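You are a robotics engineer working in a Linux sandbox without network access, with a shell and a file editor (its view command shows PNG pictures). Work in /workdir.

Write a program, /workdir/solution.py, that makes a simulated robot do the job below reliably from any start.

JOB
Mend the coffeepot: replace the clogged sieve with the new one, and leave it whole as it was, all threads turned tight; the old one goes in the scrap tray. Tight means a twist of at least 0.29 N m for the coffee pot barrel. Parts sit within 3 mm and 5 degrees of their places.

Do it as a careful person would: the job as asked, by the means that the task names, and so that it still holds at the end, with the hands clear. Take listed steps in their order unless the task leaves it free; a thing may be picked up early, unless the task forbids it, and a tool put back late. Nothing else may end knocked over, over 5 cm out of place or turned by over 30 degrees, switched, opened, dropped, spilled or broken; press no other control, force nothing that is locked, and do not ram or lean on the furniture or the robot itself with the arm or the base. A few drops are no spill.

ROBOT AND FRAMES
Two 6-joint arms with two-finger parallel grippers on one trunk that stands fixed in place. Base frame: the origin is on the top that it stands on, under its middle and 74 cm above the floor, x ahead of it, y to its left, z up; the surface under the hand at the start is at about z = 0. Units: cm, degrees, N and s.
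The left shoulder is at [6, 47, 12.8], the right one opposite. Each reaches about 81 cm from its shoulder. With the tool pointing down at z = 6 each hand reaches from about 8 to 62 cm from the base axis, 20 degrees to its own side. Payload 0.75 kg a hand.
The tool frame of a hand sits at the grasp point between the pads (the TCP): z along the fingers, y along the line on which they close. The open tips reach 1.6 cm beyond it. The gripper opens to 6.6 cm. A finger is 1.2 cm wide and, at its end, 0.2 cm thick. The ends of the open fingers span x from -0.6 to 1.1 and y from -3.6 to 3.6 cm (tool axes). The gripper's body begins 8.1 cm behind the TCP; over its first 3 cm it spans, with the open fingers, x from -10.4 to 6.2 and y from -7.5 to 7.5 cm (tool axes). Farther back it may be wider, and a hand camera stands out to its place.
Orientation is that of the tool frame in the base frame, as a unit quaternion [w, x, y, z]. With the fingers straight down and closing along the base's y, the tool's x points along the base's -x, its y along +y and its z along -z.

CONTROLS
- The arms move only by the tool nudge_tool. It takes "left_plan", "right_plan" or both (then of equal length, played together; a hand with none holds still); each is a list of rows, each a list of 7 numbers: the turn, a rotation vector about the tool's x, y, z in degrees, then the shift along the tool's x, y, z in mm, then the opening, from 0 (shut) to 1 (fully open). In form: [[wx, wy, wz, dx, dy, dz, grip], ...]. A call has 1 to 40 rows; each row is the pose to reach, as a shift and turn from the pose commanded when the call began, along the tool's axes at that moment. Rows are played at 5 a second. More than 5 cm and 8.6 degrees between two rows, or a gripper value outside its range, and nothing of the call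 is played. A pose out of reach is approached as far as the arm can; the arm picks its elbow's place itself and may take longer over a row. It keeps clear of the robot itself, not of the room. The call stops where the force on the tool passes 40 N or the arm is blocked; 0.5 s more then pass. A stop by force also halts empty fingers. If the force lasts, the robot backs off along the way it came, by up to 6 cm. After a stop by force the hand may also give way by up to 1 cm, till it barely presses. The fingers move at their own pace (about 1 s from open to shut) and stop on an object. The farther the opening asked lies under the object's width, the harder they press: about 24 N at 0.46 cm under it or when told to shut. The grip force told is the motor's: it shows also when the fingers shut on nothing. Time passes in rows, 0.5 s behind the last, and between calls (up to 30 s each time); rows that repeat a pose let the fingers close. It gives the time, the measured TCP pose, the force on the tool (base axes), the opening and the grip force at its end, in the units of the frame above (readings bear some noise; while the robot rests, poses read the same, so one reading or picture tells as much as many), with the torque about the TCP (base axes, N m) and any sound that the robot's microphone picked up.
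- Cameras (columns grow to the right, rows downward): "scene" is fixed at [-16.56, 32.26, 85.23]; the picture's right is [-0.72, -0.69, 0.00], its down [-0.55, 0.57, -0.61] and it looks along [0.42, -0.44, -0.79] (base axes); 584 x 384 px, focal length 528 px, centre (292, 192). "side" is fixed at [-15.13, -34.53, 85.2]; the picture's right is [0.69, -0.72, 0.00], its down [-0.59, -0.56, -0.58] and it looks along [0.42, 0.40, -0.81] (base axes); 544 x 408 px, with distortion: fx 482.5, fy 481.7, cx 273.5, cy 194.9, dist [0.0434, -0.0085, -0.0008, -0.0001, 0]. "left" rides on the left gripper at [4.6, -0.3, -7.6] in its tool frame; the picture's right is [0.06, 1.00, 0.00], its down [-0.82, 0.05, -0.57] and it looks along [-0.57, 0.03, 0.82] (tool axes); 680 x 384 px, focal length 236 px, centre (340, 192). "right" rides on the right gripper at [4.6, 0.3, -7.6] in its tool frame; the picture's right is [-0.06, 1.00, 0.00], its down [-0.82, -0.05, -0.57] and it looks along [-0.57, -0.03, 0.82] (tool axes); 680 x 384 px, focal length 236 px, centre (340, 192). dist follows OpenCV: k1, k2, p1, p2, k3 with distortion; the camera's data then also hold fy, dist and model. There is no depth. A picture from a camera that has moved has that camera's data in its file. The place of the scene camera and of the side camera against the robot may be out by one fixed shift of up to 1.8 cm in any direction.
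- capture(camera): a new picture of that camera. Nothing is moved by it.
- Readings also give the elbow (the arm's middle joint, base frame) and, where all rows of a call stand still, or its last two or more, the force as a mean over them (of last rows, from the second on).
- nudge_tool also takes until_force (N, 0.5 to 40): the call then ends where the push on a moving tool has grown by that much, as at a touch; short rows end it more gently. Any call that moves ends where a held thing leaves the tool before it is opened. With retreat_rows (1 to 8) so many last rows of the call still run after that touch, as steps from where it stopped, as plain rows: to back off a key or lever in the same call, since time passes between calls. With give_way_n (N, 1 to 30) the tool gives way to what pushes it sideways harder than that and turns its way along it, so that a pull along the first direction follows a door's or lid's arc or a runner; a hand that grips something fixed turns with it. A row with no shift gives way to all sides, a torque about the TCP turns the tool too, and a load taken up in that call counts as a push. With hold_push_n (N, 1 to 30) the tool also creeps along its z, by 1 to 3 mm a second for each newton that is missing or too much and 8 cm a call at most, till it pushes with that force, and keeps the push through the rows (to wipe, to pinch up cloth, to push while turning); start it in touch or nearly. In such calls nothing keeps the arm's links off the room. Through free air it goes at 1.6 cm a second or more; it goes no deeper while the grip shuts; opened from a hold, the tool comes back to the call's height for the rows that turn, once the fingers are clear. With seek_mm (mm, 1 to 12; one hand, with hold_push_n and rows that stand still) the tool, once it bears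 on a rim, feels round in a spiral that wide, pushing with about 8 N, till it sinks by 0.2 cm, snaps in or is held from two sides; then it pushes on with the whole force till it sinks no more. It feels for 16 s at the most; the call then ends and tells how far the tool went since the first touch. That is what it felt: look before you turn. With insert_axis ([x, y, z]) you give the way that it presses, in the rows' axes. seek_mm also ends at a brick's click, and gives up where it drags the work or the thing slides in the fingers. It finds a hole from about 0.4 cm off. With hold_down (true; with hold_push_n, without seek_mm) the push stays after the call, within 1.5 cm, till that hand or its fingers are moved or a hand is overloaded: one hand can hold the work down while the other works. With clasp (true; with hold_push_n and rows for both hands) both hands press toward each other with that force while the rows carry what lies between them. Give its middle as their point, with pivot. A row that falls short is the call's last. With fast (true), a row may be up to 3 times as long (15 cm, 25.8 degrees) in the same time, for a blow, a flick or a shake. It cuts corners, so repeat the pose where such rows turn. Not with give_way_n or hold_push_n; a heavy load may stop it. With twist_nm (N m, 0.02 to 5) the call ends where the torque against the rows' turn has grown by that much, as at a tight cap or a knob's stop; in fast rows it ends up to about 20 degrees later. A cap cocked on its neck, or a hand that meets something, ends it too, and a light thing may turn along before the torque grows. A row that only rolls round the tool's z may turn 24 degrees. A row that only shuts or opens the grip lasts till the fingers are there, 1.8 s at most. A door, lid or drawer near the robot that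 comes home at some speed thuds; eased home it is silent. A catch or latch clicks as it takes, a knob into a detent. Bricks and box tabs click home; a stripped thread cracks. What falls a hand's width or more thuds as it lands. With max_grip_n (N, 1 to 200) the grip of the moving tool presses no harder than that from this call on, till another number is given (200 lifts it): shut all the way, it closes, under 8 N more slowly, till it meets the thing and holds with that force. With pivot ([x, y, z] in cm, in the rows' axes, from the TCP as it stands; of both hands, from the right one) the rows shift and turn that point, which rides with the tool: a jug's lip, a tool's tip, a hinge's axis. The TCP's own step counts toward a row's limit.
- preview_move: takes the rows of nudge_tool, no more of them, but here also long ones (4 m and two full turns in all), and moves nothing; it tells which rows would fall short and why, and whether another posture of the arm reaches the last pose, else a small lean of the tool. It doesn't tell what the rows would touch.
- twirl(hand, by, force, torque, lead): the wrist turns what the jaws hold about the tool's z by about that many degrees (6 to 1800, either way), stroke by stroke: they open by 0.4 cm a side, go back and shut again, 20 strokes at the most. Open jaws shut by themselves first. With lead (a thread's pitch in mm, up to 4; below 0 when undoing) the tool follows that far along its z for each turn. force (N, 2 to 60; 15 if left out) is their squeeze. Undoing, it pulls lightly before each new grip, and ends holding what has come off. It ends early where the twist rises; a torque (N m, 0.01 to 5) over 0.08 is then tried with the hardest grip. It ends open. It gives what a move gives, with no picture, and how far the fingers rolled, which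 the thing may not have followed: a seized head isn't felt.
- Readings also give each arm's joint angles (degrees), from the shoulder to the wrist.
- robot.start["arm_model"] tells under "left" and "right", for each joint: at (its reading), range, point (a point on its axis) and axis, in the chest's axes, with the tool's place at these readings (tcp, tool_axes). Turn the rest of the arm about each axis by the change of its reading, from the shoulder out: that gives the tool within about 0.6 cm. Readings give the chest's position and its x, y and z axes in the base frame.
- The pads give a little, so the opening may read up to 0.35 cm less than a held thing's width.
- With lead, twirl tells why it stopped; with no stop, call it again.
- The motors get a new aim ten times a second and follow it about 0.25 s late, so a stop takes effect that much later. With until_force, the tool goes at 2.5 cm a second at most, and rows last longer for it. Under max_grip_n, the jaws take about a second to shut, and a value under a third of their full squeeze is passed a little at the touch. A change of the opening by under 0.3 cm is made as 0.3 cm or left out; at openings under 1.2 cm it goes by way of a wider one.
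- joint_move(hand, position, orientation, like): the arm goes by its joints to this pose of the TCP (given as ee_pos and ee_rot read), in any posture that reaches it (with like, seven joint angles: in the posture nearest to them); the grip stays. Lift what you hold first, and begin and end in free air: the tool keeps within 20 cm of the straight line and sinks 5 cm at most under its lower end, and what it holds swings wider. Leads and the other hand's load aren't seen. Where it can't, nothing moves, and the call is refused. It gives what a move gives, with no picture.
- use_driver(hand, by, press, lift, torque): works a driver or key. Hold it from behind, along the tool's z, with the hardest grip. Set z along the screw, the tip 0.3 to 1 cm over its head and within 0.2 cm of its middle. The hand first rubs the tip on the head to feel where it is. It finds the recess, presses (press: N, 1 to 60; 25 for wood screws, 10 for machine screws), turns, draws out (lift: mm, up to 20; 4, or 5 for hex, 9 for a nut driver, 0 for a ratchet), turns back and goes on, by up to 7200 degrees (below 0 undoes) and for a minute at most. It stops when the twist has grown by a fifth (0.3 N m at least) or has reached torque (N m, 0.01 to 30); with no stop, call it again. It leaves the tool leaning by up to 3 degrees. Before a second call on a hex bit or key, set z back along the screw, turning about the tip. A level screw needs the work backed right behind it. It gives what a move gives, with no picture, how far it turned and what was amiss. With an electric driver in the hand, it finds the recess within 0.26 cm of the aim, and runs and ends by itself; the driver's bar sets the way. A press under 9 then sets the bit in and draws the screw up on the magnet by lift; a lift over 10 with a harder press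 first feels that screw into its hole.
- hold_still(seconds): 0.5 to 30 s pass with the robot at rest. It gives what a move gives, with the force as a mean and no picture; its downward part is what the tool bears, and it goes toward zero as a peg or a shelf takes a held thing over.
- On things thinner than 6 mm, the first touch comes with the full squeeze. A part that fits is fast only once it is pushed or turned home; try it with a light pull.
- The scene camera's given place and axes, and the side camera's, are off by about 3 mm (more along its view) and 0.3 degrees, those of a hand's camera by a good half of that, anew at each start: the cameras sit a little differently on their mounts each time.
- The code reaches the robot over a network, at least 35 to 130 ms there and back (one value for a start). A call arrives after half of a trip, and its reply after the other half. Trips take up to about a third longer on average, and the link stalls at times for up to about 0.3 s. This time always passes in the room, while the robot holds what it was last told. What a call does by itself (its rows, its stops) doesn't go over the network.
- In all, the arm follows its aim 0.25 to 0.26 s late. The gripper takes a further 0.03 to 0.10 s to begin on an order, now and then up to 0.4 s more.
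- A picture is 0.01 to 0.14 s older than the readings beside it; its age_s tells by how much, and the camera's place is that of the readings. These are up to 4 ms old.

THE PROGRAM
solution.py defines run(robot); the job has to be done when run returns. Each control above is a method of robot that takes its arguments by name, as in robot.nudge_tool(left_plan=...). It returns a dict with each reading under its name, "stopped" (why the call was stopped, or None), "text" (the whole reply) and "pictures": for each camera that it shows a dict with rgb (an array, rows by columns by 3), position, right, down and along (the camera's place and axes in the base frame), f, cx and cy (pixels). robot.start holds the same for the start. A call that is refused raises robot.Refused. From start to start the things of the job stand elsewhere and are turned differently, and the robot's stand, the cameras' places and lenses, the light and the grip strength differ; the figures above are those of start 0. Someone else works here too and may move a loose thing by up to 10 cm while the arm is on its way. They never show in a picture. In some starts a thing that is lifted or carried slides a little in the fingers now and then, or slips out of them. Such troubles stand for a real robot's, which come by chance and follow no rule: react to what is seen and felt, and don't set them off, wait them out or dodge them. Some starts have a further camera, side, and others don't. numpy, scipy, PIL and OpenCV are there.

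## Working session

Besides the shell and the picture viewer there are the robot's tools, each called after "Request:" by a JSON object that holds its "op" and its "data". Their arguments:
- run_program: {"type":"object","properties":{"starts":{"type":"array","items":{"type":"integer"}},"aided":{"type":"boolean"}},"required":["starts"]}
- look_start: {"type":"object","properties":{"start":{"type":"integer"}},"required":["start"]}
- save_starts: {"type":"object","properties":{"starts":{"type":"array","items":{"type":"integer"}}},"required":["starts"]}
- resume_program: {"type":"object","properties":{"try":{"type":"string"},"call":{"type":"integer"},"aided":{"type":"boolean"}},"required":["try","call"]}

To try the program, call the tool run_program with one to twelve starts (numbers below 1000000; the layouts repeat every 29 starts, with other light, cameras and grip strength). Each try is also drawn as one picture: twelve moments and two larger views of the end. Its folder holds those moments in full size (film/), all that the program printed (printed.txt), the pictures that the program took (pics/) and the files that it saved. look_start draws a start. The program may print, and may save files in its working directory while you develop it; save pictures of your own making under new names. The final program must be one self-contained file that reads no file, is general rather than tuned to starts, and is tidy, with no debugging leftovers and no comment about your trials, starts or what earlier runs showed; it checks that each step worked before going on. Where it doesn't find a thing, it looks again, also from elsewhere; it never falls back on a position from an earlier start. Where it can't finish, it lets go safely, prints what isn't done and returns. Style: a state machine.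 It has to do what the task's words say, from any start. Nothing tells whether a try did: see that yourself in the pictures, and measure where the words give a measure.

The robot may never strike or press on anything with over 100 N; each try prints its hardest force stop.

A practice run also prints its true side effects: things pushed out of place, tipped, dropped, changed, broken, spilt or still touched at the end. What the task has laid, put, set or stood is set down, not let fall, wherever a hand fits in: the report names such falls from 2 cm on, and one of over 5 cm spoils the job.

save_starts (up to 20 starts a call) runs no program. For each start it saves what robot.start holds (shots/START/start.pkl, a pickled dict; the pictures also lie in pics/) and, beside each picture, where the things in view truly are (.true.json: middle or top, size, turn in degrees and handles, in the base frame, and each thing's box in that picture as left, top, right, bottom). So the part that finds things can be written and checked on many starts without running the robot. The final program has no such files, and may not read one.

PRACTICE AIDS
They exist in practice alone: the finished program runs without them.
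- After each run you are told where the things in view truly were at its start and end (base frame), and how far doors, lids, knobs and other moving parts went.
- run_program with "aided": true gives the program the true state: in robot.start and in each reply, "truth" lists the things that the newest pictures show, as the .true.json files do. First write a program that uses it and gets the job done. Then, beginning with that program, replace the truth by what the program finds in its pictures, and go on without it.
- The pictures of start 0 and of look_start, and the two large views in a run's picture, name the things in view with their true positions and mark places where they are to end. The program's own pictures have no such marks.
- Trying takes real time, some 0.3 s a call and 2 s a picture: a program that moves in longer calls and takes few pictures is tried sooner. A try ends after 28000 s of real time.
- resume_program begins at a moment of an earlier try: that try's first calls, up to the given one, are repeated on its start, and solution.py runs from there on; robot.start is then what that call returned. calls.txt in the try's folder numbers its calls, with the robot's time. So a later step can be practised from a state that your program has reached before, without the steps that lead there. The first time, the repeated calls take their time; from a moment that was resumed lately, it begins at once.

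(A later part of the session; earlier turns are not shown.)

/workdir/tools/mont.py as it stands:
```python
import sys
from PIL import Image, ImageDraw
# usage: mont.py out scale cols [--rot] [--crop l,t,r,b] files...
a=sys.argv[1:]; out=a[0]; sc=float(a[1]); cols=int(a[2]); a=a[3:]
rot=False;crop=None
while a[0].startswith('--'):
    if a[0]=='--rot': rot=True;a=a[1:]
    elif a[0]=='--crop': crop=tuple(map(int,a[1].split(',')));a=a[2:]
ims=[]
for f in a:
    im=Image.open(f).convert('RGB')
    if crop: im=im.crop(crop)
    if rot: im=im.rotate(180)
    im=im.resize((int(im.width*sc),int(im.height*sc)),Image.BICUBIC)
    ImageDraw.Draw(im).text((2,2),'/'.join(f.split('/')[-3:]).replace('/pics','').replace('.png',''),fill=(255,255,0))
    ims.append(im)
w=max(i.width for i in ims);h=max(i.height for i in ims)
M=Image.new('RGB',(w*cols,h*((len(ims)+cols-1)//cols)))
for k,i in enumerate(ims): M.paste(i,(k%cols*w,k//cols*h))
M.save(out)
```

```bash
cd /workdir; ls runs/004_start0; grep -E "^(step|still)" runs/004_start0/printed.txt | cut -d' ' -f1,4- | sed 's/ T .*//' | head -60
```

```text
calls.txt
film
film.png
log.pkl
pics
printed.txt
solution.py
step0 cmd [27.3  8.  24. ] pos [27.02, 7.94, 24.1] F [-6.7, 11.6, -6.9]
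step0 cmd [27.6  8.  24. ] pos [27.33, 8.02, 24.12] F [-6.8, 11.1, -6.8]
step0 cmd [27.9  8.  24. ] pos [27.63, 8.07, 24.14] F [-7.4, 11.6, -8.0]
step0 cmd [28.2  8.  24. ] pos [27.9, 8.06, 24.15] F [-6.6, 12.0, -6.6]
step0 cmd [28.5  8.  24. ] pos [28.21, 8.08, 24.13] F [-7.2, 12.0, -8.0]
step0 cmd [28.2  8.  24. ] pos [28.22, 8.08, 24.18] F [-4.3, 6.6, -3.2]
step0 cmd [27.9  8.  24. ] pos [28.01, 8.06, 24.02] F [3.0, -6.2, 5.5]
step0 cmd [27.6  8.  24. ] pos [27.76, 8.03, 23.73] F [5.9, -7.7, 6.1]
step0 cmd [27.3  8.  24. ] pos [27.46, 7.91, 23.57] F [6.0, -10.3, 5.0]
step0 cmd [27.  8. 24.] pos [27.15, 7.89, 23.31] F [7.5, -12.0, 5.4]
step0 cmd [26.7  8.  24. ] pos [26.91, 7.79, 23.29] F [7.6, -12.5, 5.4]
step0 cmd [26.4  8.  24. ] pos [26.57, 7.84, 23.15] F [7.4, -13.5, 5.2]
step0 cmd [26.1  8.  24. ] pos [26.35, 7.85, 23.2] F [7.3, -12.8, 5.9]
step0 cmd [25.8  8.  24. ] pos [26.05, 7.81, 23.1] F [7.3, -13.2, 5.2]
step0 cmd [25.5  8.  24. ] pos [25.84, 7.82, 23.12] F [7.1, -14.0, 6.4]
step0 cmd [26.  8. 24.] pos [25.88, 7.84, 23.07] F [-2.2, 3.3, -6.2]
step0 cmd [26.5  8.  24. ] pos [26.39, 7.9, 23.41] F [-3.1, 6.5, -6.4]
step0 cmd [27.  8. 24.] pos [26.81, 8.0, 23.82] F [-5.7, 9.2, -7.1]
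step1 cmd [27.   8.3 24. ] pos [26.96, 8.1, 23.73] F [3.4, -8.6, 5.4]
step1 cmd [27.   8.6 24. ] pos [26.91, 8.32, 23.21] F [4.9, -11.7, 6.0]
step1 cmd [27.   8.9 24. ] pos [26.94, 8.63, 23.03] F [7.8, -13.0, 5.5]
step1 cmd [27.   9.2 24. ] pos [26.93, 8.95, 23.09] F [6.2, -13.0, 5.0]
step1 cmd [27.   9.5 24. ] pos [26.92, 9.18, 23.15] F [6.7, -12.9, 5.2]
step1 cmd [27.   9.2 24. ] pos [26.95, 9.2, 23.2] F [-1.6, 3.3, -6.7]
step1 cmd [27.   8.9 24. ] pos [26.96, 9.03, 23.65] F [-3.8, 5.7, -7.0]
step1 cmd [27.   8.6 24. ] pos [26.98, 8.83, 24.07] F [-5.0, 9.6, -6.7]
step1 cmd [27.   8.3 24. ] pos [26.96, 8.52, 24.1] F [-5.5, 11.4, -7.0]
step1 cmd [27.  8. 24.] pos [26.94, 8.24, 24.17] F [-5.6, 12.2, -7.2]
step1 cmd [27.   7.7 24. ] pos [26.85, 7.98, 24.25] F [-5.7, 11.5, -7.1]
step1 cmd [27.   7.4 24. ] pos [26.97, 7.62, 24.25] F [-6.3, 11.9, -6.7]
step1 cmd [27.   7.1 24. ] pos [26.97, 7.23, 24.13] F [-5.9, 12.5, -7.2]
step1 cmd [27.   6.8 24. ] pos [27.0, 6.88, 24.15] F [-5.3, 12.0, -7.0]
step1 cmd [27.   6.5 24. ] pos [27.06, 6.62, 24.23] F [-7.1, 13.1, -7.7]
step1 cmd [27.  7. 24.] pos [26.98, 6.78, 23.55] F [4.9, -10.3, 5.7]
step1 cmd [27.   7.5 24. ] pos [26.94, 7.1, 23.06] F [7.0, -14.2, 5.1]
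step1 cmd [27.  8. 24.] pos [26.96, 7.67, 23.16] F [6.9, -14.5, 5.4]
step2 cmd [27.   8.  24.3] pos [26.94, 7.71, 23.15] F [1.8, -4.2, -2.0]
step2 cmd [27.   8.  24.6] pos [26.92, 7.77, 23.45] F [-0.8, 2.2, -6.6]
step2 cmd [27.   8.  24.9] pos [26.91, 7.78, 23.81] F [-1.9, 2.2, -4.8]
step2 cmd [27.   8.  25.2] pos [26.9, 7.85, 24.09] F [-1.8, 1.7, -5.8]
step2 cmd [27.   8.  25.5] pos [26.88, 7.86, 24.38] F [-1.6, 2.8, -5.9]
step2 cmd [27.   8.  25.2] pos [26.89, 7.86, 24.42] F [1.4, -3.2, 0.0]
step2 cmd [27.   8.  24.9] pos [26.93, 7.8, 24.03] F [6.6, -13.2, 6.3]
step2 cmd [27.   8.  24.6] pos [26.97, 7.77, 23.71] F [5.9, -12.2, 5.8]
step2 cmd [27.   8.  24.3] pos [26.99, 7.76, 23.47] F [6.6, -14.0, 6.1]
step2 cmd [27.  8. 24.] pos [26.96, 7.78, 23.01] F [7.6, -14.0, 5.2]
step2 cmd [27.   8.  23.7] pos [26.98, 7.75, 22.84] F [6.5, -13.3, 6.3]
step2 cmd [27.   8.  23.4] pos [27.0, 7.75, 22.56] F [6.5, -13.1, 5.5]
step2 cmd [27.   8.  23.1] pos [27.05, 7.75, 22.33] F [6.6, -13.0, 5.4]
step2 cmd [27.   8.  22.8] pos [27.05, 7.75, 22.03] F [6.3, -13.1, 4.5]
step2 cmd [27.   8.  22.5] pos [27.07, 7.71, 21.69] F [7.5, -12.7, 4.8]
step2 cmd [27.  8. 23.] pos [27.03, 7.81, 21.68] F [-0.8, 1.2, -5.7]
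step2 cmd [27.   8.  23.5] pos [27.01, 7.84, 22.42] F [-1.9, 2.5, -5.4]
step2 cmd [27.  8. 24.] pos [26.96, 7.9, 22.86] F [-1.3, 1.8, -6.1]
still cmd [27.  8. 24.] pos [26.98, 7.9, 22.99] F [-0.3, -0.4, -4.3]
still cmd [27.  8. 24.] pos [27.0, 7.89, 23.08] F [0.0, -0.7, -4.1]
still cmd [27.  8. 24.] pos [27.02, 7.91, 23.13] F [0.9, -2.1, -2.6]
still cmd [27.  8. 24.] pos [27.03, 7.9, 23.21] F [1.0, -3.7, -2.9]
```

```bash
cd /workdir; cat > tools/kin.py <<'EOF'
import numpy as np, pickle
from scipy.spatial.transform import Rotation as Rot
def qR(q): return Rot.from_quat([q[1],q[2],q[3],q[0]]).as_matrix()
J=[0,1,3,4,5,6]
class Kin:
    def __init__(s,start,h):
        m=start['arm_model'][h]
        s.q0=np.array(m['at'])[J]; c=np.array(start['chest position'])
        s.pt=np.array(m['point'])[J]+[0,0,12.8]; s.ax=np.array(m['axis'])[J]; s.ax/=np.linalg.norm(s.ax,axis=1)[:,None]
        s.p0=np.array(m['tcp'])+[0,0,12.8]; s.R0=Rot.from_matrix(np.array(m['tool_axes']).T).as_matrix()
    def fk(s,q,jac=False):
        R=np.eye(3);t=np.zeros(3);A=[];P=[]
        for i in range(6):
            A.append(R@s.ax[i]);P.append(R@s.pt[i]+t)
            Ri=Rot.from_rotvec(s.ax[i]*(q[i]-s.q0[i]),degrees=True).as_matrix()
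            t=t+R@(s.pt[i]-Ri@s.pt[i]);R=R@Ri
        p=R@s.p0+t
        if jac:
            A=np.array(A);return p,R@s.R0,np.r_[np.cross(A,p-np.array(P)).T*np.pi/180,A.T]
        return p,R@s.R0
    def ik(s,p,R,q):
        q=np.array(q,float)
        for k in range(30):
            pp,RR,Jm=s.fk(q,True)
            e=np.r_[p-pp,Rot.from_matrix(R@RR.T).as_rotvec(degrees=True)]
            if np.abs(e).max()<1e-4:break
            d=np.linalg.solve(Jm.T@Jm+1e-6*np.eye(6),Jm.T@e); q+=d/max(1,np.abs(d).max()/15)
        return q
EOF
cat > /tmp/an.py <<'EOF'
import sys; sys.path.insert(0,'tools')
from kin import *
import matplotlib
EOF
python3 /tmp/an.py; cat > /tmp/an.py <<'EOF'
import sys; sys.path.insert(0,'tools')
from kin import *
np.set_printoptions(precision=2,suppress=True,linewidth=200)
L=pickle.load(open(sys.argv[1],'rb'))
st=L[0]['o']
K={h:Kin(st,h) for h in('left','right')}
for e in L[1:]:
    if e['kind']!='move':continue
    h=e['hand'];o=e['o'];k=K[h]
    q=np.array(o[h+'_joint angles'])[J]
    p,R,Jm=k.fk(q,True)
    pm=np.array(o[h+'_ee_pos']);Rm=qR(o[h+'_ee_rot'])
    qm=k.ik(pm,Rm,q);qc=k.ik(e['p'],e['R'],q)
    tau=Jm[:3].T@np.array(o[h+'_ft_force'])*180/np.pi/100+Jm[3:].T@np.array(o[h+'_wrist_torque'])
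    print(e['tag'].ljust(6),h[0],(p-pm),qm,'err',qc-qm,'tau',tau)
EOF
python3 /tmp/an.py runs/004_start0/log.pkl > /tmp/o.txt; sed -n '1,22p;56,100p' /tmp/o.txt | cut -c1-9,30-; tail -22 /tmp/o.txt
```

```text
       r [ 36.85 -13.35  91.05   0.48 102.73  36.56] err [ 0.83 -0.57  0.11 -0.44  0.07  1.08] tau [ 0.19 -0.07 -3.07  0.09 -1.72  0.06]
       l [61.67 17.14 64.69  0.02 98.7  61.52] err [ 0.02  0.16 -0.22  0.02 -0.45  0.14] tau [-0.31  1.26  3.77 -0.18  2.67 -0.05]
step0  l .75 17.44 64.07 -0.06 98.46 61.7 ] err [-0.4   0.2  -0.1   0.1  -0.04 -0.39] tau [ 0.16  1.37  3.96 -0.01  2.5   0.02]
step0  l [61.33 17.55 63.87 -0.01 98.45 61.4 ] err [-0.31  0.43 -0.41  0.05  0.14 -0.42] tau [0.27 1.29 3.77 0.04 2.34 0.01]
step0  l [60.96 17.79 63.47 -0.   98.61 61.03] err [-0.28  0.53 -0.53  0.05  0.15 -0.39] tau [0.37 1.73 4.22 0.12 2.47 0.01]
step0  l .66 18.12 62.95 -0.   98.79 60.73] err [-0.32  0.55 -0.53  0.04  0.14 -0.42] tau [-0.1   1.14  3.81 -0.04  2.49  0.04]
step0  l [60.3  18.43 62.52 -0.   98.91 60.37] err [-0.29  0.59 -0.64  0.04  0.21 -0.4 ] tau [ 0.15  1.75  4.27  0.    2.56 -0.01]
step0  l [60.29 18.47 62.37 -0.   99.03 60.36] err [ 0.05  0.2   0.04  0.04 -0.09 -0.05] tau [ 0.22  0.36  1.96  0.    1.39 -0.01]
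step0  l [60.52 18.54 62.57  0.03 99.17 60.6 ] err [ 0.15 -0.22  0.37  0.01 -0.41  0.04] tau [ 0.19 -1.43 -2.42  0.02 -1.11  0.01]
step0  l [60.83 18.42 63.31  0.02 98.8  60.9 ] err [ 0.19 -0.45  0.15  0.02 -0.21  0.08] tau [-0.61 -1.43 -3.05 -0.32 -1.66 -0.01]
step0  l [61.2  18.53 63.46  0.11 98.86 61.28] err [ 0.16 -0.89  0.5  -0.07 -0.44  0.03] tau [-0.1  -0.72 -3.12 -0.11 -2.13 -0.04]
step0  l [61.61 18.51 64.    0.   98.8  61.68] err [ 0.09 -1.2   0.47  0.04 -0.54 -0.02] tau [-0.4  -0.71 -3.65 -0.24 -2.59  0.01]
step0  l [61.94 18.44 64.13  0.01 98.72 62.01] err [ 0.1  -1.47  0.82  0.03 -0.63 -0.01] tau [-0.34 -0.67 -3.73 -0.19 -2.69 -0.02]
step0  l [62.32 18.02 65.05 -0.04 98.34 62.38] err [ 0.06 -1.36  0.37  0.08 -0.4  -0.04] tau [-0.1  -0.43 -3.77 -0.08 -2.78 -0.02]
step0  l [62.56 17.77 65.31 -0.03 98.31 62.63] err [ 0.17 -1.43  0.58  0.07 -0.53  0.06] tau [-0.26 -0.82 -3.89 -0.16 -2.65  0.01]
step0  l .93 17.51 65.9  -0.02 97.99 63.  ] err [ 0.15 -1.48  0.45  0.06 -0.35  0.04] tau [-0.19 -0.45 -3.73 -0.11 -2.7  -0.02]
step0  l [63.16 17.28 66.2  -0.02 97.92 63.23] err [ 0.27 -1.55  0.59  0.06 -0.42  0.16] tau [ 0.01 -0.99 -4.28 -0.02 -2.9  -0.01]
step0  l [63.1  17.27 66.32 -0.02 97.82 63.17] err [-0.26 -1.03 -0.27  0.06 -0.08 -0.37] tau [0.21 2.25 2.4  0.04 0.69 0.  ]
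step0  l .43 17.2  65.75  0.08 97.73 62.52] err [-0.17 -0.44 -0.49 -0.04  0.26 -0.29] tau [-0.18  1.81  2.82 -0.05  1.18  0.06]
step0  l .91 17.25 64.9   0.03 98.13 61.87] err [-0.22  0.06 -0.44  0.01  0.12 -0.22] tau [0.28 1.67 3.55 0.07 1.88 0.03]
step1  l [61.66 17.3  64.99  0.08 98.14 61.74] err [-0.15 -0.6   0.38 -0.04 -0.18 -0.27] tau [ 0.46 -1.25 -2.93  0.14 -1.69  0.02]
step1  l .64 17.22 66.11 -0.05 97.81 61.7 ] err [-0.32 -1.12  0.14  0.09 -0.14 -0.42] tau [ 0.53 -1.08 -3.6   0.25 -2.26  0.02]
step2  l [61.84 18.23 65.28 -0.05 97.89 61.79] err [-0.15 -0.93 -0.82  0.09  0.36 -0.14] tau [0.06 2.25 1.91 0.05 0.17 0.07]
still  l .84 18.17 65.13 -0.1  97.95 61.78] err [-0.15 -0.86 -0.66  0.14  0.3  -0.13] tau [ 0.17  1.71  1.01  0.13 -0.28  0.03]
still  l .82 18.23 64.85 -0.1  98.16 61.77] err [-0.13 -0.93 -0.39  0.14  0.09 -0.11] tau [ 0.14  1.69  0.91  0.09 -0.33  0.01]
still  l [61.81 18.1  64.95 -0.14 98.04 61.86] err [-0.11 -0.8  -0.49  0.18  0.21 -0.21] tau [ 0.1   1.2   0.21  0.07 -0.65 -0.01]
still  l [61.8  18.16 64.71 -0.14 98.22 61.85] err [-0.11 -0.85 -0.25  0.19  0.03 -0.2 ] tau [ 0.41  1.54  0.11  0.18 -0.89 -0.02]
rot0   l [61.72 18.05 64.4  -0.31 98.94 61.75] err [ 0.08 -0.39 -0.47  0.11 -0.08 -0.02] tau [-0.58  1.43  2.34 -0.15  1.01  0.02]
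rot0   l [61.93 18.12 63.64 -0.56 99.37 61.8 ] err [-0.02 -0.1  -0.24  0.12  0.11 -0.  ] tau [-0.25  1.36  2.94 -0.05  1.56 -0.06]
rot0   l [ 62.24  18.18  62.87  -1.19 100.54  62.  ] err [-0.13  0.57 -0.55  0.28  0.18 -0.08] tau [ 0.12  1.28  4.09  0.13  2.64 -0.08]
rot0   l [ 62.38  18.92  61.75  -1.48 101.93  61.95] err [-0.06  0.55 -0.51  0.09  0.03  0.07] tau [-0.5   1.41  3.85 -0.09  2.34 -0.03]
rot0   l [ 62.39  18.96  61.86  -1.15 101.17  61.91] err [-0.27 -0.22  0.46  0.24 -0.45  0.  ] tau [ 0.48 -1.69 -2.69  0.12 -1.18  0.02]
rot0   l [62.29 18.95 63.34 -0.83 99.61 61.89] err [-0.38 -0.93  0.06  0.4  -0.12 -0.1 ] tau [ 0.21 -0.89 -3.42  0.02 -2.3  -0.  ]
rot0   l [62.11 18.82 64.02 -0.26 98.72 61.8 ] err [-0.42 -1.51  0.44  0.3  -0.46 -0.15] tau [ 0.5  -0.98 -4.01  0.12 -2.72  0.03]
rot0   l [61.71 18.14 65.1   0.38 97.35 61.49] err [-0.24 -1.54  0.42  0.14 -0.33  0.01] tau [ 0.2  -0.64 -3.81  0.02 -2.73  0.02]
rot0   l [61.49 17.35 66.24  0.82 96.2  61.3 ] err [-0.23 -1.45  0.32  0.18 -0.39  0.03] tau [ 0.43 -0.85 -4.1   0.16 -2.85  0.04]
rot0   l [61.38 16.95 66.73  0.95 95.4  61.32] err [-0.35 -1.74  0.86  0.55 -0.81 -0.18] tau [ 0.34 -0.82 -3.89  0.12 -2.63 -0.02]
rot0   l [61.36 16.81 66.74  0.83 95.98 61.3 ] err [ 0.01 -0.56 -0.7  -0.07  0.43  0.12] tau [-0.09  1.86  1.97  0.    0.44  0.01]
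rot0   l [61.47 16.87 65.12  0.15 97.84 61.33] err [ 0.22  0.44 -0.66 -0.11  0.42  0.32] tau [-0.24  1.72  3.65 -0.03  1.94 -0.04]
rot1   l [61.51 16.96 64.56  0.14 98.56 61.37] err [-0.01  0.54 -0.38  0.34  0.02  0.15] tau [-0.13  1.17  3.79 -0.01  2.4  -0.05]
rot1   l [61.46 17.2  64.23  0.39 98.91 61.25] err [-0.17  0.49 -0.34  0.54  0.01  0.14] tau [ 0.04  0.46  2.   -0.04  1.33  0.01]
rot1   l [61.31 17.48 63.81  1.15 99.59 61.34] err [-0.41  0.6  -0.48  0.66 -0.01 -0.19] tau [0.61 1.28 3.74 0.16 2.28 0.04]
rot1   l [ 60.73  17.82  63.47   2.48 100.07  61.1 ] err [-0.22  0.66 -0.71  0.22  0.19 -0.18] tau [ 0.07  1.08  3.73 -0.17  2.42  0.03]
rot1   l [60.75 17.83 63.41  1.81 99.88 61.  ] err [ 0.15  0.25 -0.08  0.   -0.3   0.15] tau [-0.16 -0.46  0.86  0.02  1.19 -0.  ]
rot1   l [61.09 17.74 63.63  0.95 99.41 61.31] err [ 0.2  -0.05  0.26 -0.02 -0.49  0.08] tau [-0.69 -0.42  0.32 -0.26  0.66 -0.02]
rot1   l [61.58 17.81 63.86  0.13 98.66 61.55] err [ 0.12 -0.51  0.61 -0.09 -0.41  0.1 ] tau [-0.28 -1.3  -2.72 -0.07 -1.44 -0.04]
rot1   l [61.91 17.78 64.37 -0.84 98.05 61.75] err [ 0.18 -0.85  0.66 -0.01 -0.45  0.18] tau [-0.3  -1.03 -3.01 -0.13 -1.84 -0.03]
rot1   l [62.23 17.81 64.71 -1.46 97.62 61.88] err [ 0.27 -1.26  0.9  -0.28 -0.69  0.35] tau [-0.29 -1.27 -3.57 -0.1  -2.16 -0.04]
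rot1   l .82 17.71 65.57 -2.75 96.85 62.34] err [ 0.07 -1.53  0.6   0.1  -0.56  0.19] tau [-0.09 -0.7  -3.72 -0.08 -2.59 -0.01]
rot1   l [62.57 17.69 65.58 -1.77 96.97 62.2 ] err [-0.28 -0.95 -0.26  0.47  0.29 -0.13] tau [ 0.22  0.52 -0.45  0.03 -0.85  0.07]
rot1   l [62.08 17.59 65.14 -0.54 97.89 61.85] err [-0.39 -0.29 -0.68  0.58  0.36 -0.2 ] tau [0.27 2.09 2.95 0.07 1.14 0.06]
rot2   l [61.84 17.63 65.01  0.07 98.05 61.92] err [-0.15 -0.32 -0.55 -0.03  0.2   0.23] tau [ 0.17  1.    1.57  0.01  0.57 -0.02]
rot2   l [61.84 17.6  64.99  0.03 98.2  62.6 ] err [-0.15 -0.3  -0.52  0.02  0.05  0.05] tau [ 0.12  1.55  2.53  0.01  1.1  -0.02]
rot2   l [61.84 17.61 64.94  0.03 98.24 63.29] err [-0.15 -0.3  -0.48  0.01  0.01  0.36] tau [0.22 1.96 3.03 0.   1.31 0.  ]
rot2   l [61.82 17.57 64.95  0.04 98.26 64.65] err [-0.13 -0.27 -0.49  0.   -0.01  0.01] tau [-0.02  1.88  3.12 -0.04  1.43  0.04]
rot2   l .84 17.7  64.66 -0.02 98.52 63.98] err [-0.15 -0.4  -0.2   0.06 -0.27 -0.32] tau [0.22 2.07 3.17 0.06 1.35 0.07]
rot2   l [61.86 17.64 64.76 -0.02 98.24 62.96] err [-0.17 -0.33 -0.29  0.06  0.01 -0.3 ] tau [ 0.37  0.11 -1.3   0.19 -0.99  0.03]
rot2   l .86 17.62 64.76 -0.03 98.25 62.04] err [-0.16 -0.32 -0.3   0.07  0.   -0.38] tau [0.21 2.03 3.01 0.04 1.23 0.01]
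rot2   l .85 17.64 64.72 -0.03 98.28 61.11] err [-0.15 -0.33 -0.26  0.07 -0.02 -0.46] tau [-0.13 -0.23 -1.07 -0.13 -0.73  0.04]
rot2   l .82 17.56 64.82  0.02 98.16 59.95] err [-0.13 -0.25 -0.36  0.02  0.1  -0.29] tau [ 0.17  0.65  1.48 -0.    0.83 -0.01]
rot2   l .8  17.71 64.5   0.06 98.48 59.01] err [-0.1  -0.4  -0.04 -0.02 -0.23 -0.35] tau [-0.26  1.65  3.01 -0.16  1.42  0.07]
rot2   l [61.83 17.68 64.5  -0.04 98.45 59.72] err [-0.13 -0.38 -0.04  0.08 -0.2   0.44] tau [ 0.27  1.    1.48  0.04  0.65 -0.02]
rot2   l [61.84 17.56 64.66 -0.08 98.26 61.45] err [-0.15 -0.26 -0.2   0.12 -0.    0.21] tau [ 0.36  0.62  1.08  0.12  0.49 -0.02]
       l [58.48 20.34 59.65  0.06 99.78 58.45] err [-0.09  0.56 -0.65 -0.02  0.35 -0.1 ] tau [0.17 1.87 4.09 0.07 2.47 0.06]
appr   l [61.3  18.68 64.5   0.09 98.18 61.27] err [ 0.39 -1.37 -0.03 -0.05  0.07  0.39] tau [ 0.15 -1.17 -3.92 -0.01 -2.54 -0.04]
       l [64.86 15.88 68.55 -0.08 96.93 64.8 ] err [ 0.36 -1.59  0.35  0.12 -0.09  0.37] tau [-0.08 -0.87 -3.98 -0.13 -2.63 -0.05]
appr   l [61.87 16.49 65.94  0.05 97.33 61.83] err [-0.18  0.81 -1.48 -0.01  0.92 -0.18] tau [0.12 1.5  3.79 0.08 2.21 0.03]
       l [ 0.   -0.01  0.05] [61.9  17.03 64.46 -0.11 98.59 69.3 ] err [-0.21  0.28  0.01  0.15 -0.34  0.36] tau [ 0.22 -0.14  1.    0.04  1.08 -0.02]
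apprR  l [-0.02 -0.01  0.06] [61.92 17.02 64.48 -0.12 98.57 62.32] err [-0.23  0.28 -0.01  0.16 -0.31 -0.67] tau [0.28 0.26 1.59 0.05 1.35 0.05]
       l [-0.02  0.01  0.05] [61.92 17.09 64.35 -0.28 98.65 54.27] err [-0.23  0.21  0.11  0.32 -0.39 -0.62] tau [-0.2   1.6   3.92  0.01  2.26  0.02]
apprR  l [-0.01  0.01  0.04] [61.91 17.07 64.37 -0.12 98.63 61.39] err [-0.22  0.23  0.1   0.16 -0.38  0.27] tau [ 0.19 -0.16  0.82 -0.    0.9  -0.04]
       l [ 0.03 -0.01 -0.02] [69.05  8.51 78.56 -0.11 93.99 68.88] err [ 0.22 -1.36  0.19  0.16  0.12  0.34] tau [-0.4  -0.48 -3.58 -0.24 -2.25 -0.01]
       l [-0.    0.01  0.02] [63.08 -9.99 99.73 -0.07 90.75 62.92] err [-0.5  -0.43 -0.42  0.11  0.39 -0.38] tau [ 0.36 -0.3  -2.78  0.24 -1.41  0.03]
       l [-0.03  0.03 -0.  ] [48.4  -0.14 87.82  0.1  92.1  48.24] err [-0.04  0.52 -0.52 -0.07  0.24  0.08] tau [0.26 0.81 3.28 0.17 1.66 0.02]
       l [-0.05 -0.01  0.02] [ 50.09 -25.78 112.83   0.09  92.73  50.05] err [ 0.43 -0.46  0.3  -0.06  0.41  0.42] tau [-0.21 -0.2  -2.33 -0.17 -1.56 -0.02]
       l [ 0.03  0.01 -0.01] [ 54.93 -12.73 120.1    0.06  71.83  54.87] err [ 0.24  0.65  0.26 -0.02 -0.09  0.24] tau [-0.42 -0.81 -1.26 -0.27 -0.08 -0.03]
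       l [ 0.01  0.03 -0.02] [ 59.98   4.32 109.42  -0.08  66.48  59.97] err [-0.13  0.51 -0.21  0.13 -0.5  -0.18] tau [-0.55  0.92  3.64 -0.2   2.19  0.02]
       l [-0.02 -0.04 -0.  ] [63.94 -6.75 97.05 -0.16 90.9  63.78] err [ 0.28 -0.32 -1.25  0.2   0.39  0.4 ] tau [ 0.02  1.21  1.11  0.08 -0.18 -0.02]
       l [-0.    0.02 -0.02] [ 75.15  22.21  56.54  -0.32 101.28  74.93] err [-0.09  0.67 -0.65  0.37 -0.04  0.09] tau [-0.33  1.69  3.75 -0.09  2.38 -0.06]
       l [0.03 0.04 0.01] [61.84  4.54 83.07 -0.14 93.48 61.68] err [-0.46 -1.31  0.73  0.18 -0.49 -0.34] tau [ 0.39 -0.41 -2.97  0.2  -1.72  0.01]
       l [-0.03  0.01 -0.04] [ 61.68   4.34  83.6   -0.23  93.   -27.97] err [-0.29 -1.11  0.21  0.21 -0.   -0.68] tau [-0.    1.2  -0.45 -0.01 -1.16  0.03]
       l [-0.04  0.01 -0.01] [61.68  4.35 83.52 -0.25 93.12 16.23] err [-0.29 -1.12  0.28  0.26 -0.11  0.11] tau [-0.18  0.43 -1.64 -0.11 -1.48 -0.05]
       l [ 0.04  0.04 -0.04] [ 61.67   4.24  83.79  -0.18  92.98 106.03] err [-0.29 -1.01  0.02  0.22 -0.03  0.31] tau [ 0.11 -0.21 -3.04  0.02 -1.88 -0.06]
       l [-0.02  0.01  0.03] [ 61.66   4.17  83.87  -0.16  92.93 151.45] err [-0.28 -0.95 -0.05  0.18 -0.01 -0.11] tau [-0.38  0.89 -1.06 -0.18 -1.31 -0.01]
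       l [ 0.01 -0.03  0.01] [ 33.35 -25.12 100.94   0.39 104.12  33.52] err [ 0.33 -0.12 -0.17 -0.36  0.38  0.13] tau [ 0.17 -0.26 -2.42  0.1  -1.47  0.02]
       r [ 0.   -0.03  0.01] [68.8   6.12 79.59  0.02 94.05 68.53] err [ 0.45  1.04 -0.86  0.02  0.08  0.69] tau [-0.02  1.14  3.87  0.02  2.44 -0.03]
       r [-0.01  0.   -0.  ] [59.62 13.75 69.12 -0.08 96.68 59.34] err [-0.37  0.75 -0.56  0.12  0.28 -0.13] tau [0.13 1.32 4.06 0.04 2.4  0.03]
       r [-0.03 -0.01  0.04] [ 73.16  29.35  44.5   -0.07 105.77  72.75] err [ 0.24  0.73 -0.44  0.12  0.11  0.62] tau [ 0.07  2.76  4.92  0.12  3.44 -0.06]
       r [-0.01 -0.06  0.01] [ 62.56  -6.53 115.04   0.04  72.02  62.27] err [ 0.02 -1.09  0.73  0.01 -0.15  0.24] tau [ 0.58 -0.02 -3.46  0.34 -2.1   0.02]Traceback (most recent call last):
  File "/tmp/an.py", line 3, in <module>
    import matplotlib
ModuleNotFoundError: No module named 'matplotlib'
```

```bash
cd /workdir; ls runs/004_start0/pics/*.png | tr '\n' ' '; python3 tools/mont.py /tmp/a.png 0.65 4 $(ls runs/004_start22/pics/*.png | tail -16)
```

```text
runs/004_start0/pics/000_left.png runs/004_start0/pics/000_right.png runs/004_start0/pics/000_scene.png runs/004_start0/pics/000_side.png runs/004_start0/pics/114_left.png runs/004_start0/pics/117_left.png runs/004_start0/pics/121_left.png runs/004_start0/pics/124_left.png runs/004_start0/pics/127_left.png runs/004_start0/pics/130_left.png runs/004_start0/pics/134_left.png runs/004_start0/pics/137_left.png runs/004_start0/pics/141_left.png runs/004_start0/pics/144_left.png runs/004_start0/pics/147_left.png runs/004_start0/pics/151_left.png runs/004_start0/pics/153_left.png runs/004_start0/pics/155_left.png runs/004_start0/pics/158_left.png runs/004_start0/pics/160_left.png runs/004_start0/pics/162_left.png runs/004_start0/pics/164_left.png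 runs/004_start0/pics/168_left.png runs/004_start0/pics/172_left.png runs/004_start0/pics/174_left.png runs/004_start0/pics/176_left.png runs/004_start0/pics/179_left.png runs/004_start0/pics/182_right.png runs/004_start0/pics/184_right.png runs/004_start0/pics/187_right.png runs/004_start0/pics/189_right.png 
```

View /tmp/a.png

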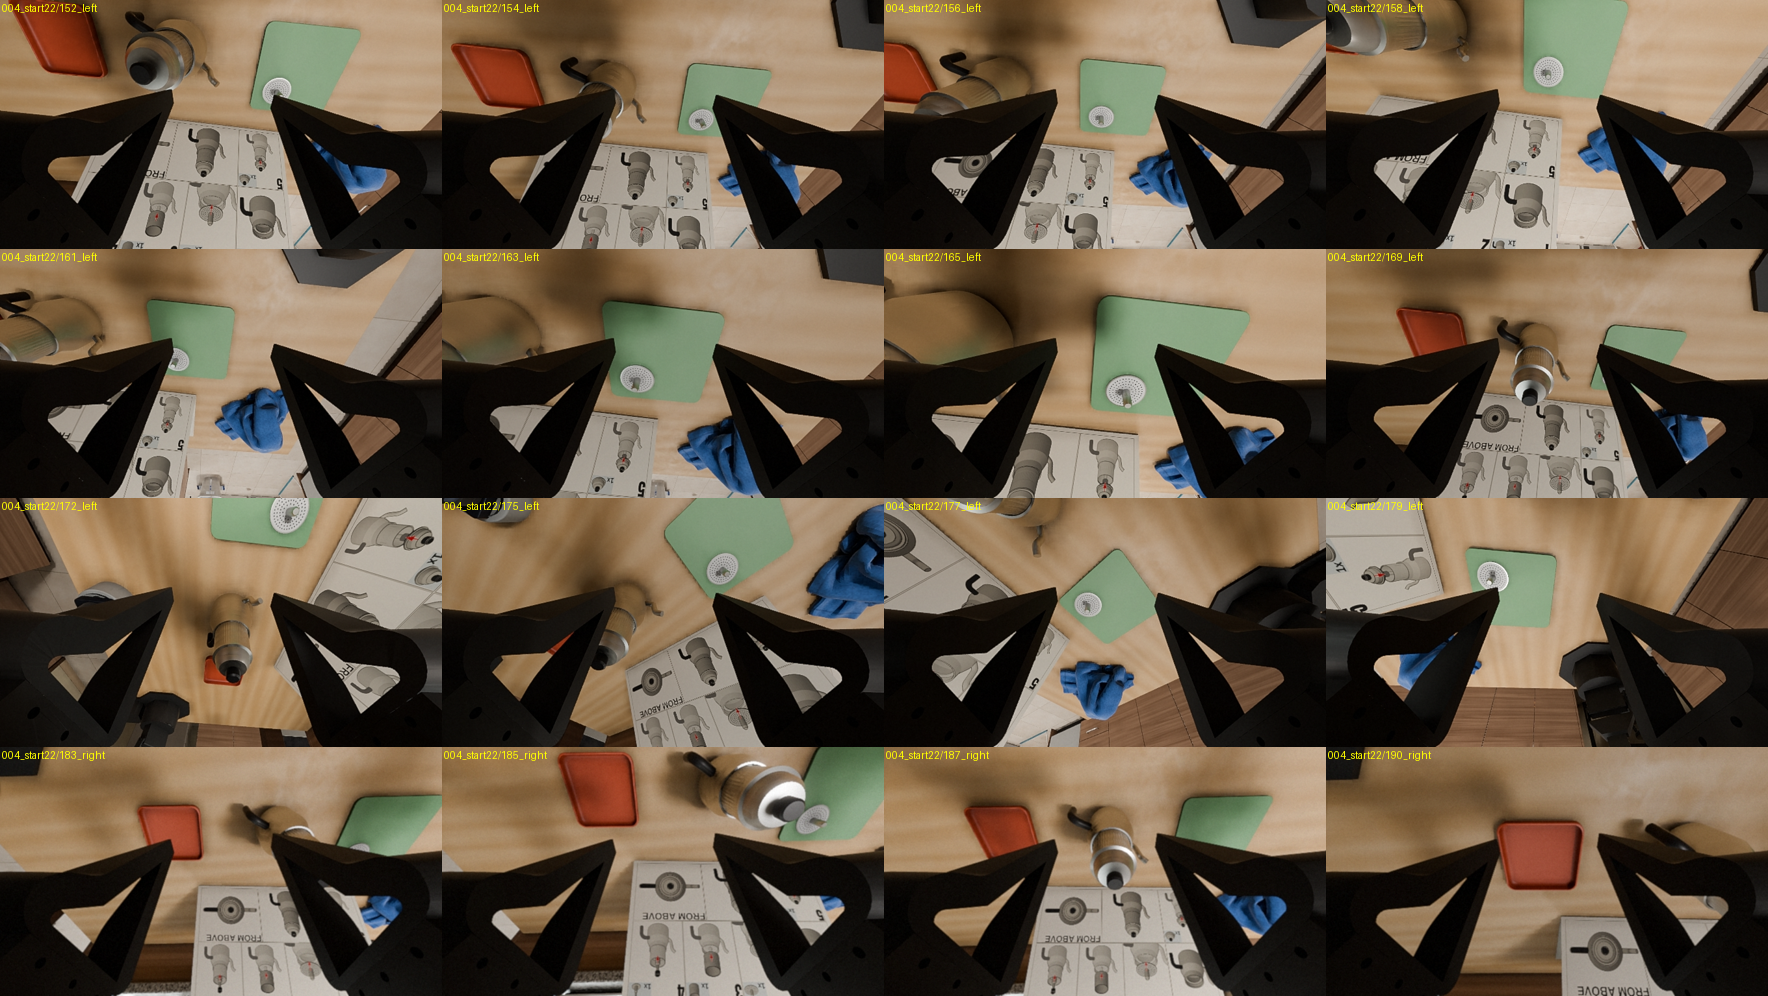

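```bash
cd /workdir; cat > tools/ba.py <<'EOF'
import sys; sys.path.insert(0,'/workdir/tools')
from kin import *
import cv2
from scipy.optimize import least_squares
from scipy.sparse import lil_matrix
np.set_printoptions(precision=2,suppress=True,linewidth=200)
def camR(p): return Rot.from_matrix(np.stack([p['right'],p['down'],p['along']],1)).as_matrix()
def bundle(L):
    st=L[0]['o'];T={t['name']:t for t in st['truth']}
    pics=[e for e in L if e['kind']=='pic' and e['cam'] in('left','right')]
    P=[e['o']['pictures'][e['cam']] for e in pics]
    sift=cv2.SIFT_create(1500,contrastThreshold=0.02)
    F=[];E=[]
    for p in P:
        g=cv2.cvtColor(p['rgb'],cv2.COLOR_RGB2GRAY)
        dark=cv2.morphologyEx((cv2.GaussianBlur(g,(0,0),1.5)<48).astype(np.uint8),cv2.MORPH_OPEN,np.ones((9,9)))
        m=1-cv2.dilate(dark,np.ones((13,13)))
        F.append(sift.detectAndCompute(g,m))
        im=cv2.GaussianBlur(p['rgb'].astype(np.float32),(0,0),.7)
        gr=(im[...,1]-im[...,0])/(im.sum(2)+30)
        mk=(gr>0.0).astype(np.uint8); mk&=(im[...,1]>im[...,2]*1.08); mk=cv2.morphologyEx(mk,cv2.MORPH_OPEN,np.ones((3,3)))
        n,lab,stt,_=cv2.connectedComponentsWithStats(mk)
        pts=np.zeros((0,2))
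        if n>1:
            k=1+np.argmax(stt[1:,4])
            if stt[k,4]>1500:
                big=cv2.resize((lab==k).astype(np.float32),None,fx=4,fy=4)>.5
                c=max(cv2.findContours(big.astype(np.uint8),cv2.RETR_EXTERNAL,cv2.CHAIN_APPROX_NONE)[0],key=len)[::24,0]
                c=(c+.5)/4
                ok=(c[:,0]>3)&(c[:,0]<676)&(c[:,1]>3)&(c[:,1]<380);c=c[ok]
                pts=c[m[c[:,1].astype(int),c[:,0].astype(int)]>0]
        E.append(pts)
    par={}
    def find(a):
        while par.setdefault(a,a)!=a:a=par[a]
        return a
    bf=cv2.BFMatcher()
    for i in range(len(P)):
        for j in range(i):
            if F[i][1] is None or F[j][1] is None: continue
            ms=[a for a,b in bf.knnMatch(F[i][1],F[j][1],k=2) if a.distance<.7*b.distance]
            if len(ms)<12:continue
            a=np.float32([F[i][0][m.queryIdx].pt for m in ms]);b=np.float32([F[j][0][m.trainIdx].pt for m in ms])
            H,inl=cv2.findHomography(a,b,cv2.RANSAC,2.)
            if inl is None or inl.sum()<12:continue
            for m,k in zip(ms,inl[:,0]):
                if k: par[find((i,m.queryIdx))]=find((j,m.trainIdx))
    tr={}
    for a in list(par):tr.setdefault(find(a),[]).append(a)
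    tr=[t for t in tr.values() if len(t)>=3 and len({a[0] for a in t})==len(t)]
    tr.sort(key=len,reverse=True)
    cnt=np.zeros(len(P));keep=[]
    for t in tr:
        if min(cnt[a[0]] for a in t)<60:
            keep.append(t)
            for a in t:cnt[a[0]]+=1
    C=np.array([p['position'] for p in P]);Rs=np.array([camR(p) for p in P]);f=np.array([p['f'] for p in P])
    lf=T['coffee pot leaflet'];yaw=np.radians(lf['yaw']+90);nrm=np.array([np.cos(yaw)*.89,np.sin(yaw)*.89,-.45]);p0=np.array(lf['centre'])-3*np.array([np.cos(yaw),np.sin(yaw),0])
    X=[];ob=[]
    for t in keep:
        xs=[]
        for i,k in t:
            u=np.array(F[i][0][k].pt)+.5;d=Rs[i]@np.r_[(u-[340,192])/f[i],1];s=nrm@(p0-C[i])/(nrm@d);xs.append(C[i]+s*d)
        x=np.median(xs,0)
        if np.linalg.norm(x-p0)>26 or x[2]<0 or x[2]>26: continue
        for i,k in t: ob.append((i,len(X),*(np.array(F[i][0][k].pt)+.5)))
        X.append(x)
    X=np.array(X);ob=np.array(ob);oi=ob[:,0].astype(int);oj=ob[:,1].astype(int)
    ei=np.concatenate([[i]*len(e) for i,e in enumerate(E)]).astype(int);eu=np.concatenate(E)
    bd=T['coffee pot board'];n=len(P)
    def res(x):
        c=x[:6*n].reshape(n,6);Rr=Rot.from_rotvec(c[:,3:],degrees=True).as_matrix()@Rs;Cc=C+c[:,:3]
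        XX=x[6*n+1:].reshape(-1,3)
        q=np.einsum('ni,nij->nj',XX[oj]-Cc[oi],Rr[oi]);r1=(q[:,:2]/q[:,2:]*f[oi,None]+[340,192]-ob[:,2:]).ravel()
        d=np.einsum('nij,nj->ni',Rr[ei],np.c_[(eu-[340,192])/f[ei,None],np.ones(len(ei))]);s=(.8-Cc[ei,2])/d[:,2]
        w=Cc[ei,:2]+s[:,None]*d[:,:2]-bd['centre'][:2];a=np.radians(bd['yaw']+x[6*n])
        w=np.abs(w@np.array([[np.cos(a),-np.sin(a)],[np.sin(a),np.cos(a)]]))-7.5
        r2=(np.linalg.norm(np.maximum(w,0),axis=1)+np.minimum(w.max(1),0)-1)*f[ei]/s
        return np.r_[r1,r2,c[:,:3].ravel()*.1,c[:,3:].ravel()*.02,x[6*n]*10]
    x=np.r_[np.zeros(6*n+1),X.ravel()]
    m=len(res(x));S=lil_matrix((m,len(x)),dtype=int)
    for k in range(len(ob)):
        S[2*k:2*k+2,6*oi[k]:6*oi[k]+6]=1;S[2*k:2*k+2,6*n+1+3*oj[k]:6*n+4+3*oj[k]]=1
    o=2*len(ob)
    for k in range(len(ei)):S[o+k,6*ei[k]:6*ei[k]+6]=1;S[o+k,6*n]=1
    o+=len(ei)
    for k in range(n):
        S[o+3*k:o+3*k+3,6*k:6*k+3]=1;S[o+3*n+3*k:o+3*n+3*k+3,6*k+3:6*k+6]=1
    S[-1,6*n]=1
    from scipy.optimize._numdiff import approx_derivative, group_columns
    from scipy.sparse import diags, identity
    from scipy.sparse.linalg import spsolve
    gp=group_columns(S);lam=1e-2
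    for sc in [8]*6+[3]*6+[1]*8+[.6]*8:
        r=res(x);Jm=approx_derivative(res,x,method='2-point',abs_step=1e-5,sparsity=(S,gp))
        w=1/(1+(r/sc)**2);w[o:]=1
        H=(Jm.T@diags(w)@Jm).tocsc();x=x-spsolve(H+lam*identity(len(x)),Jm.T@(w*r))
    r=res(x);print('median',np.median(np.abs(r[:2*len(ob)])),np.median(np.abs(r[2*len(ob):o])),len(X))
    c=x[:6*n].reshape(n,6);out=[]
    for i,e in enumerate(pics):
        h=e['cam'];tcp=np.array(e['o'][h+'_ee_pos']);dR=Rot.from_rotvec(c[i,3:],degrees=True).as_matrix()
        dt=C[i]+c[i,:3]+dR@(tcp-C[i])-tcp
        q=np.array(e['o'][h+'_joint angles'])[J];k=Kin(st,h);Rm=qR(e['o'][h+'_ee_rot']);qm=k.ik(tcp,Rm,q)
        dq=k.ik(tcp+dt,dR@Rm,q)-qm
        print(e['tag'].ljust(6),h[0],(oi==i).sum(),(ei==i).sum(),tcp,'dtcp',dt,'drot',c[i,3:],'dq',dq)
        out.append((h,q,dt,c[i,3:],dq,(oi==i).sum(),(ei==i).sum()))
    return out
if __name__=='__main__':
    for f in sys.argv[1:]: pickle.dump(bundle(pickle.load(open(f+'/log.pkl','rb'))),open(f+'/ba.pkl','wb'))
EOF
time python3 tools/ba.py runs/004_start0 runs/004_start22
```

```text
median 0.11229058756660493 0.22633959934381787 185Traceback (most recent call last):
  File "/workdir/tools/ba.py", line 109, in <module>
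    for f in sys.argv[1:]: pickle.dump(bundle(pickle.load(open(f+'/log.pkl','rb'))),open(f+'/ba.pkl','wb'))
                                       ~~~~~~^^^^^^^^^^^^^^^^^^^^^^^^^^^^^^^^^^^^^^
  File "/workdir/tools/ba.py", line 101, in bundle
    h=e['cam'];tcp=np.array(e['o'][h+'_ee_pos']);dR=Rot.from_rotvec(c[i,3:],degrees=True).as_matrix()
                            ~~~~~~^^^^^^^^^^^^^
KeyError: 'left_ee_pos'

real	0m7.914s
user	0m8.099s
sys	0m1.212s
```

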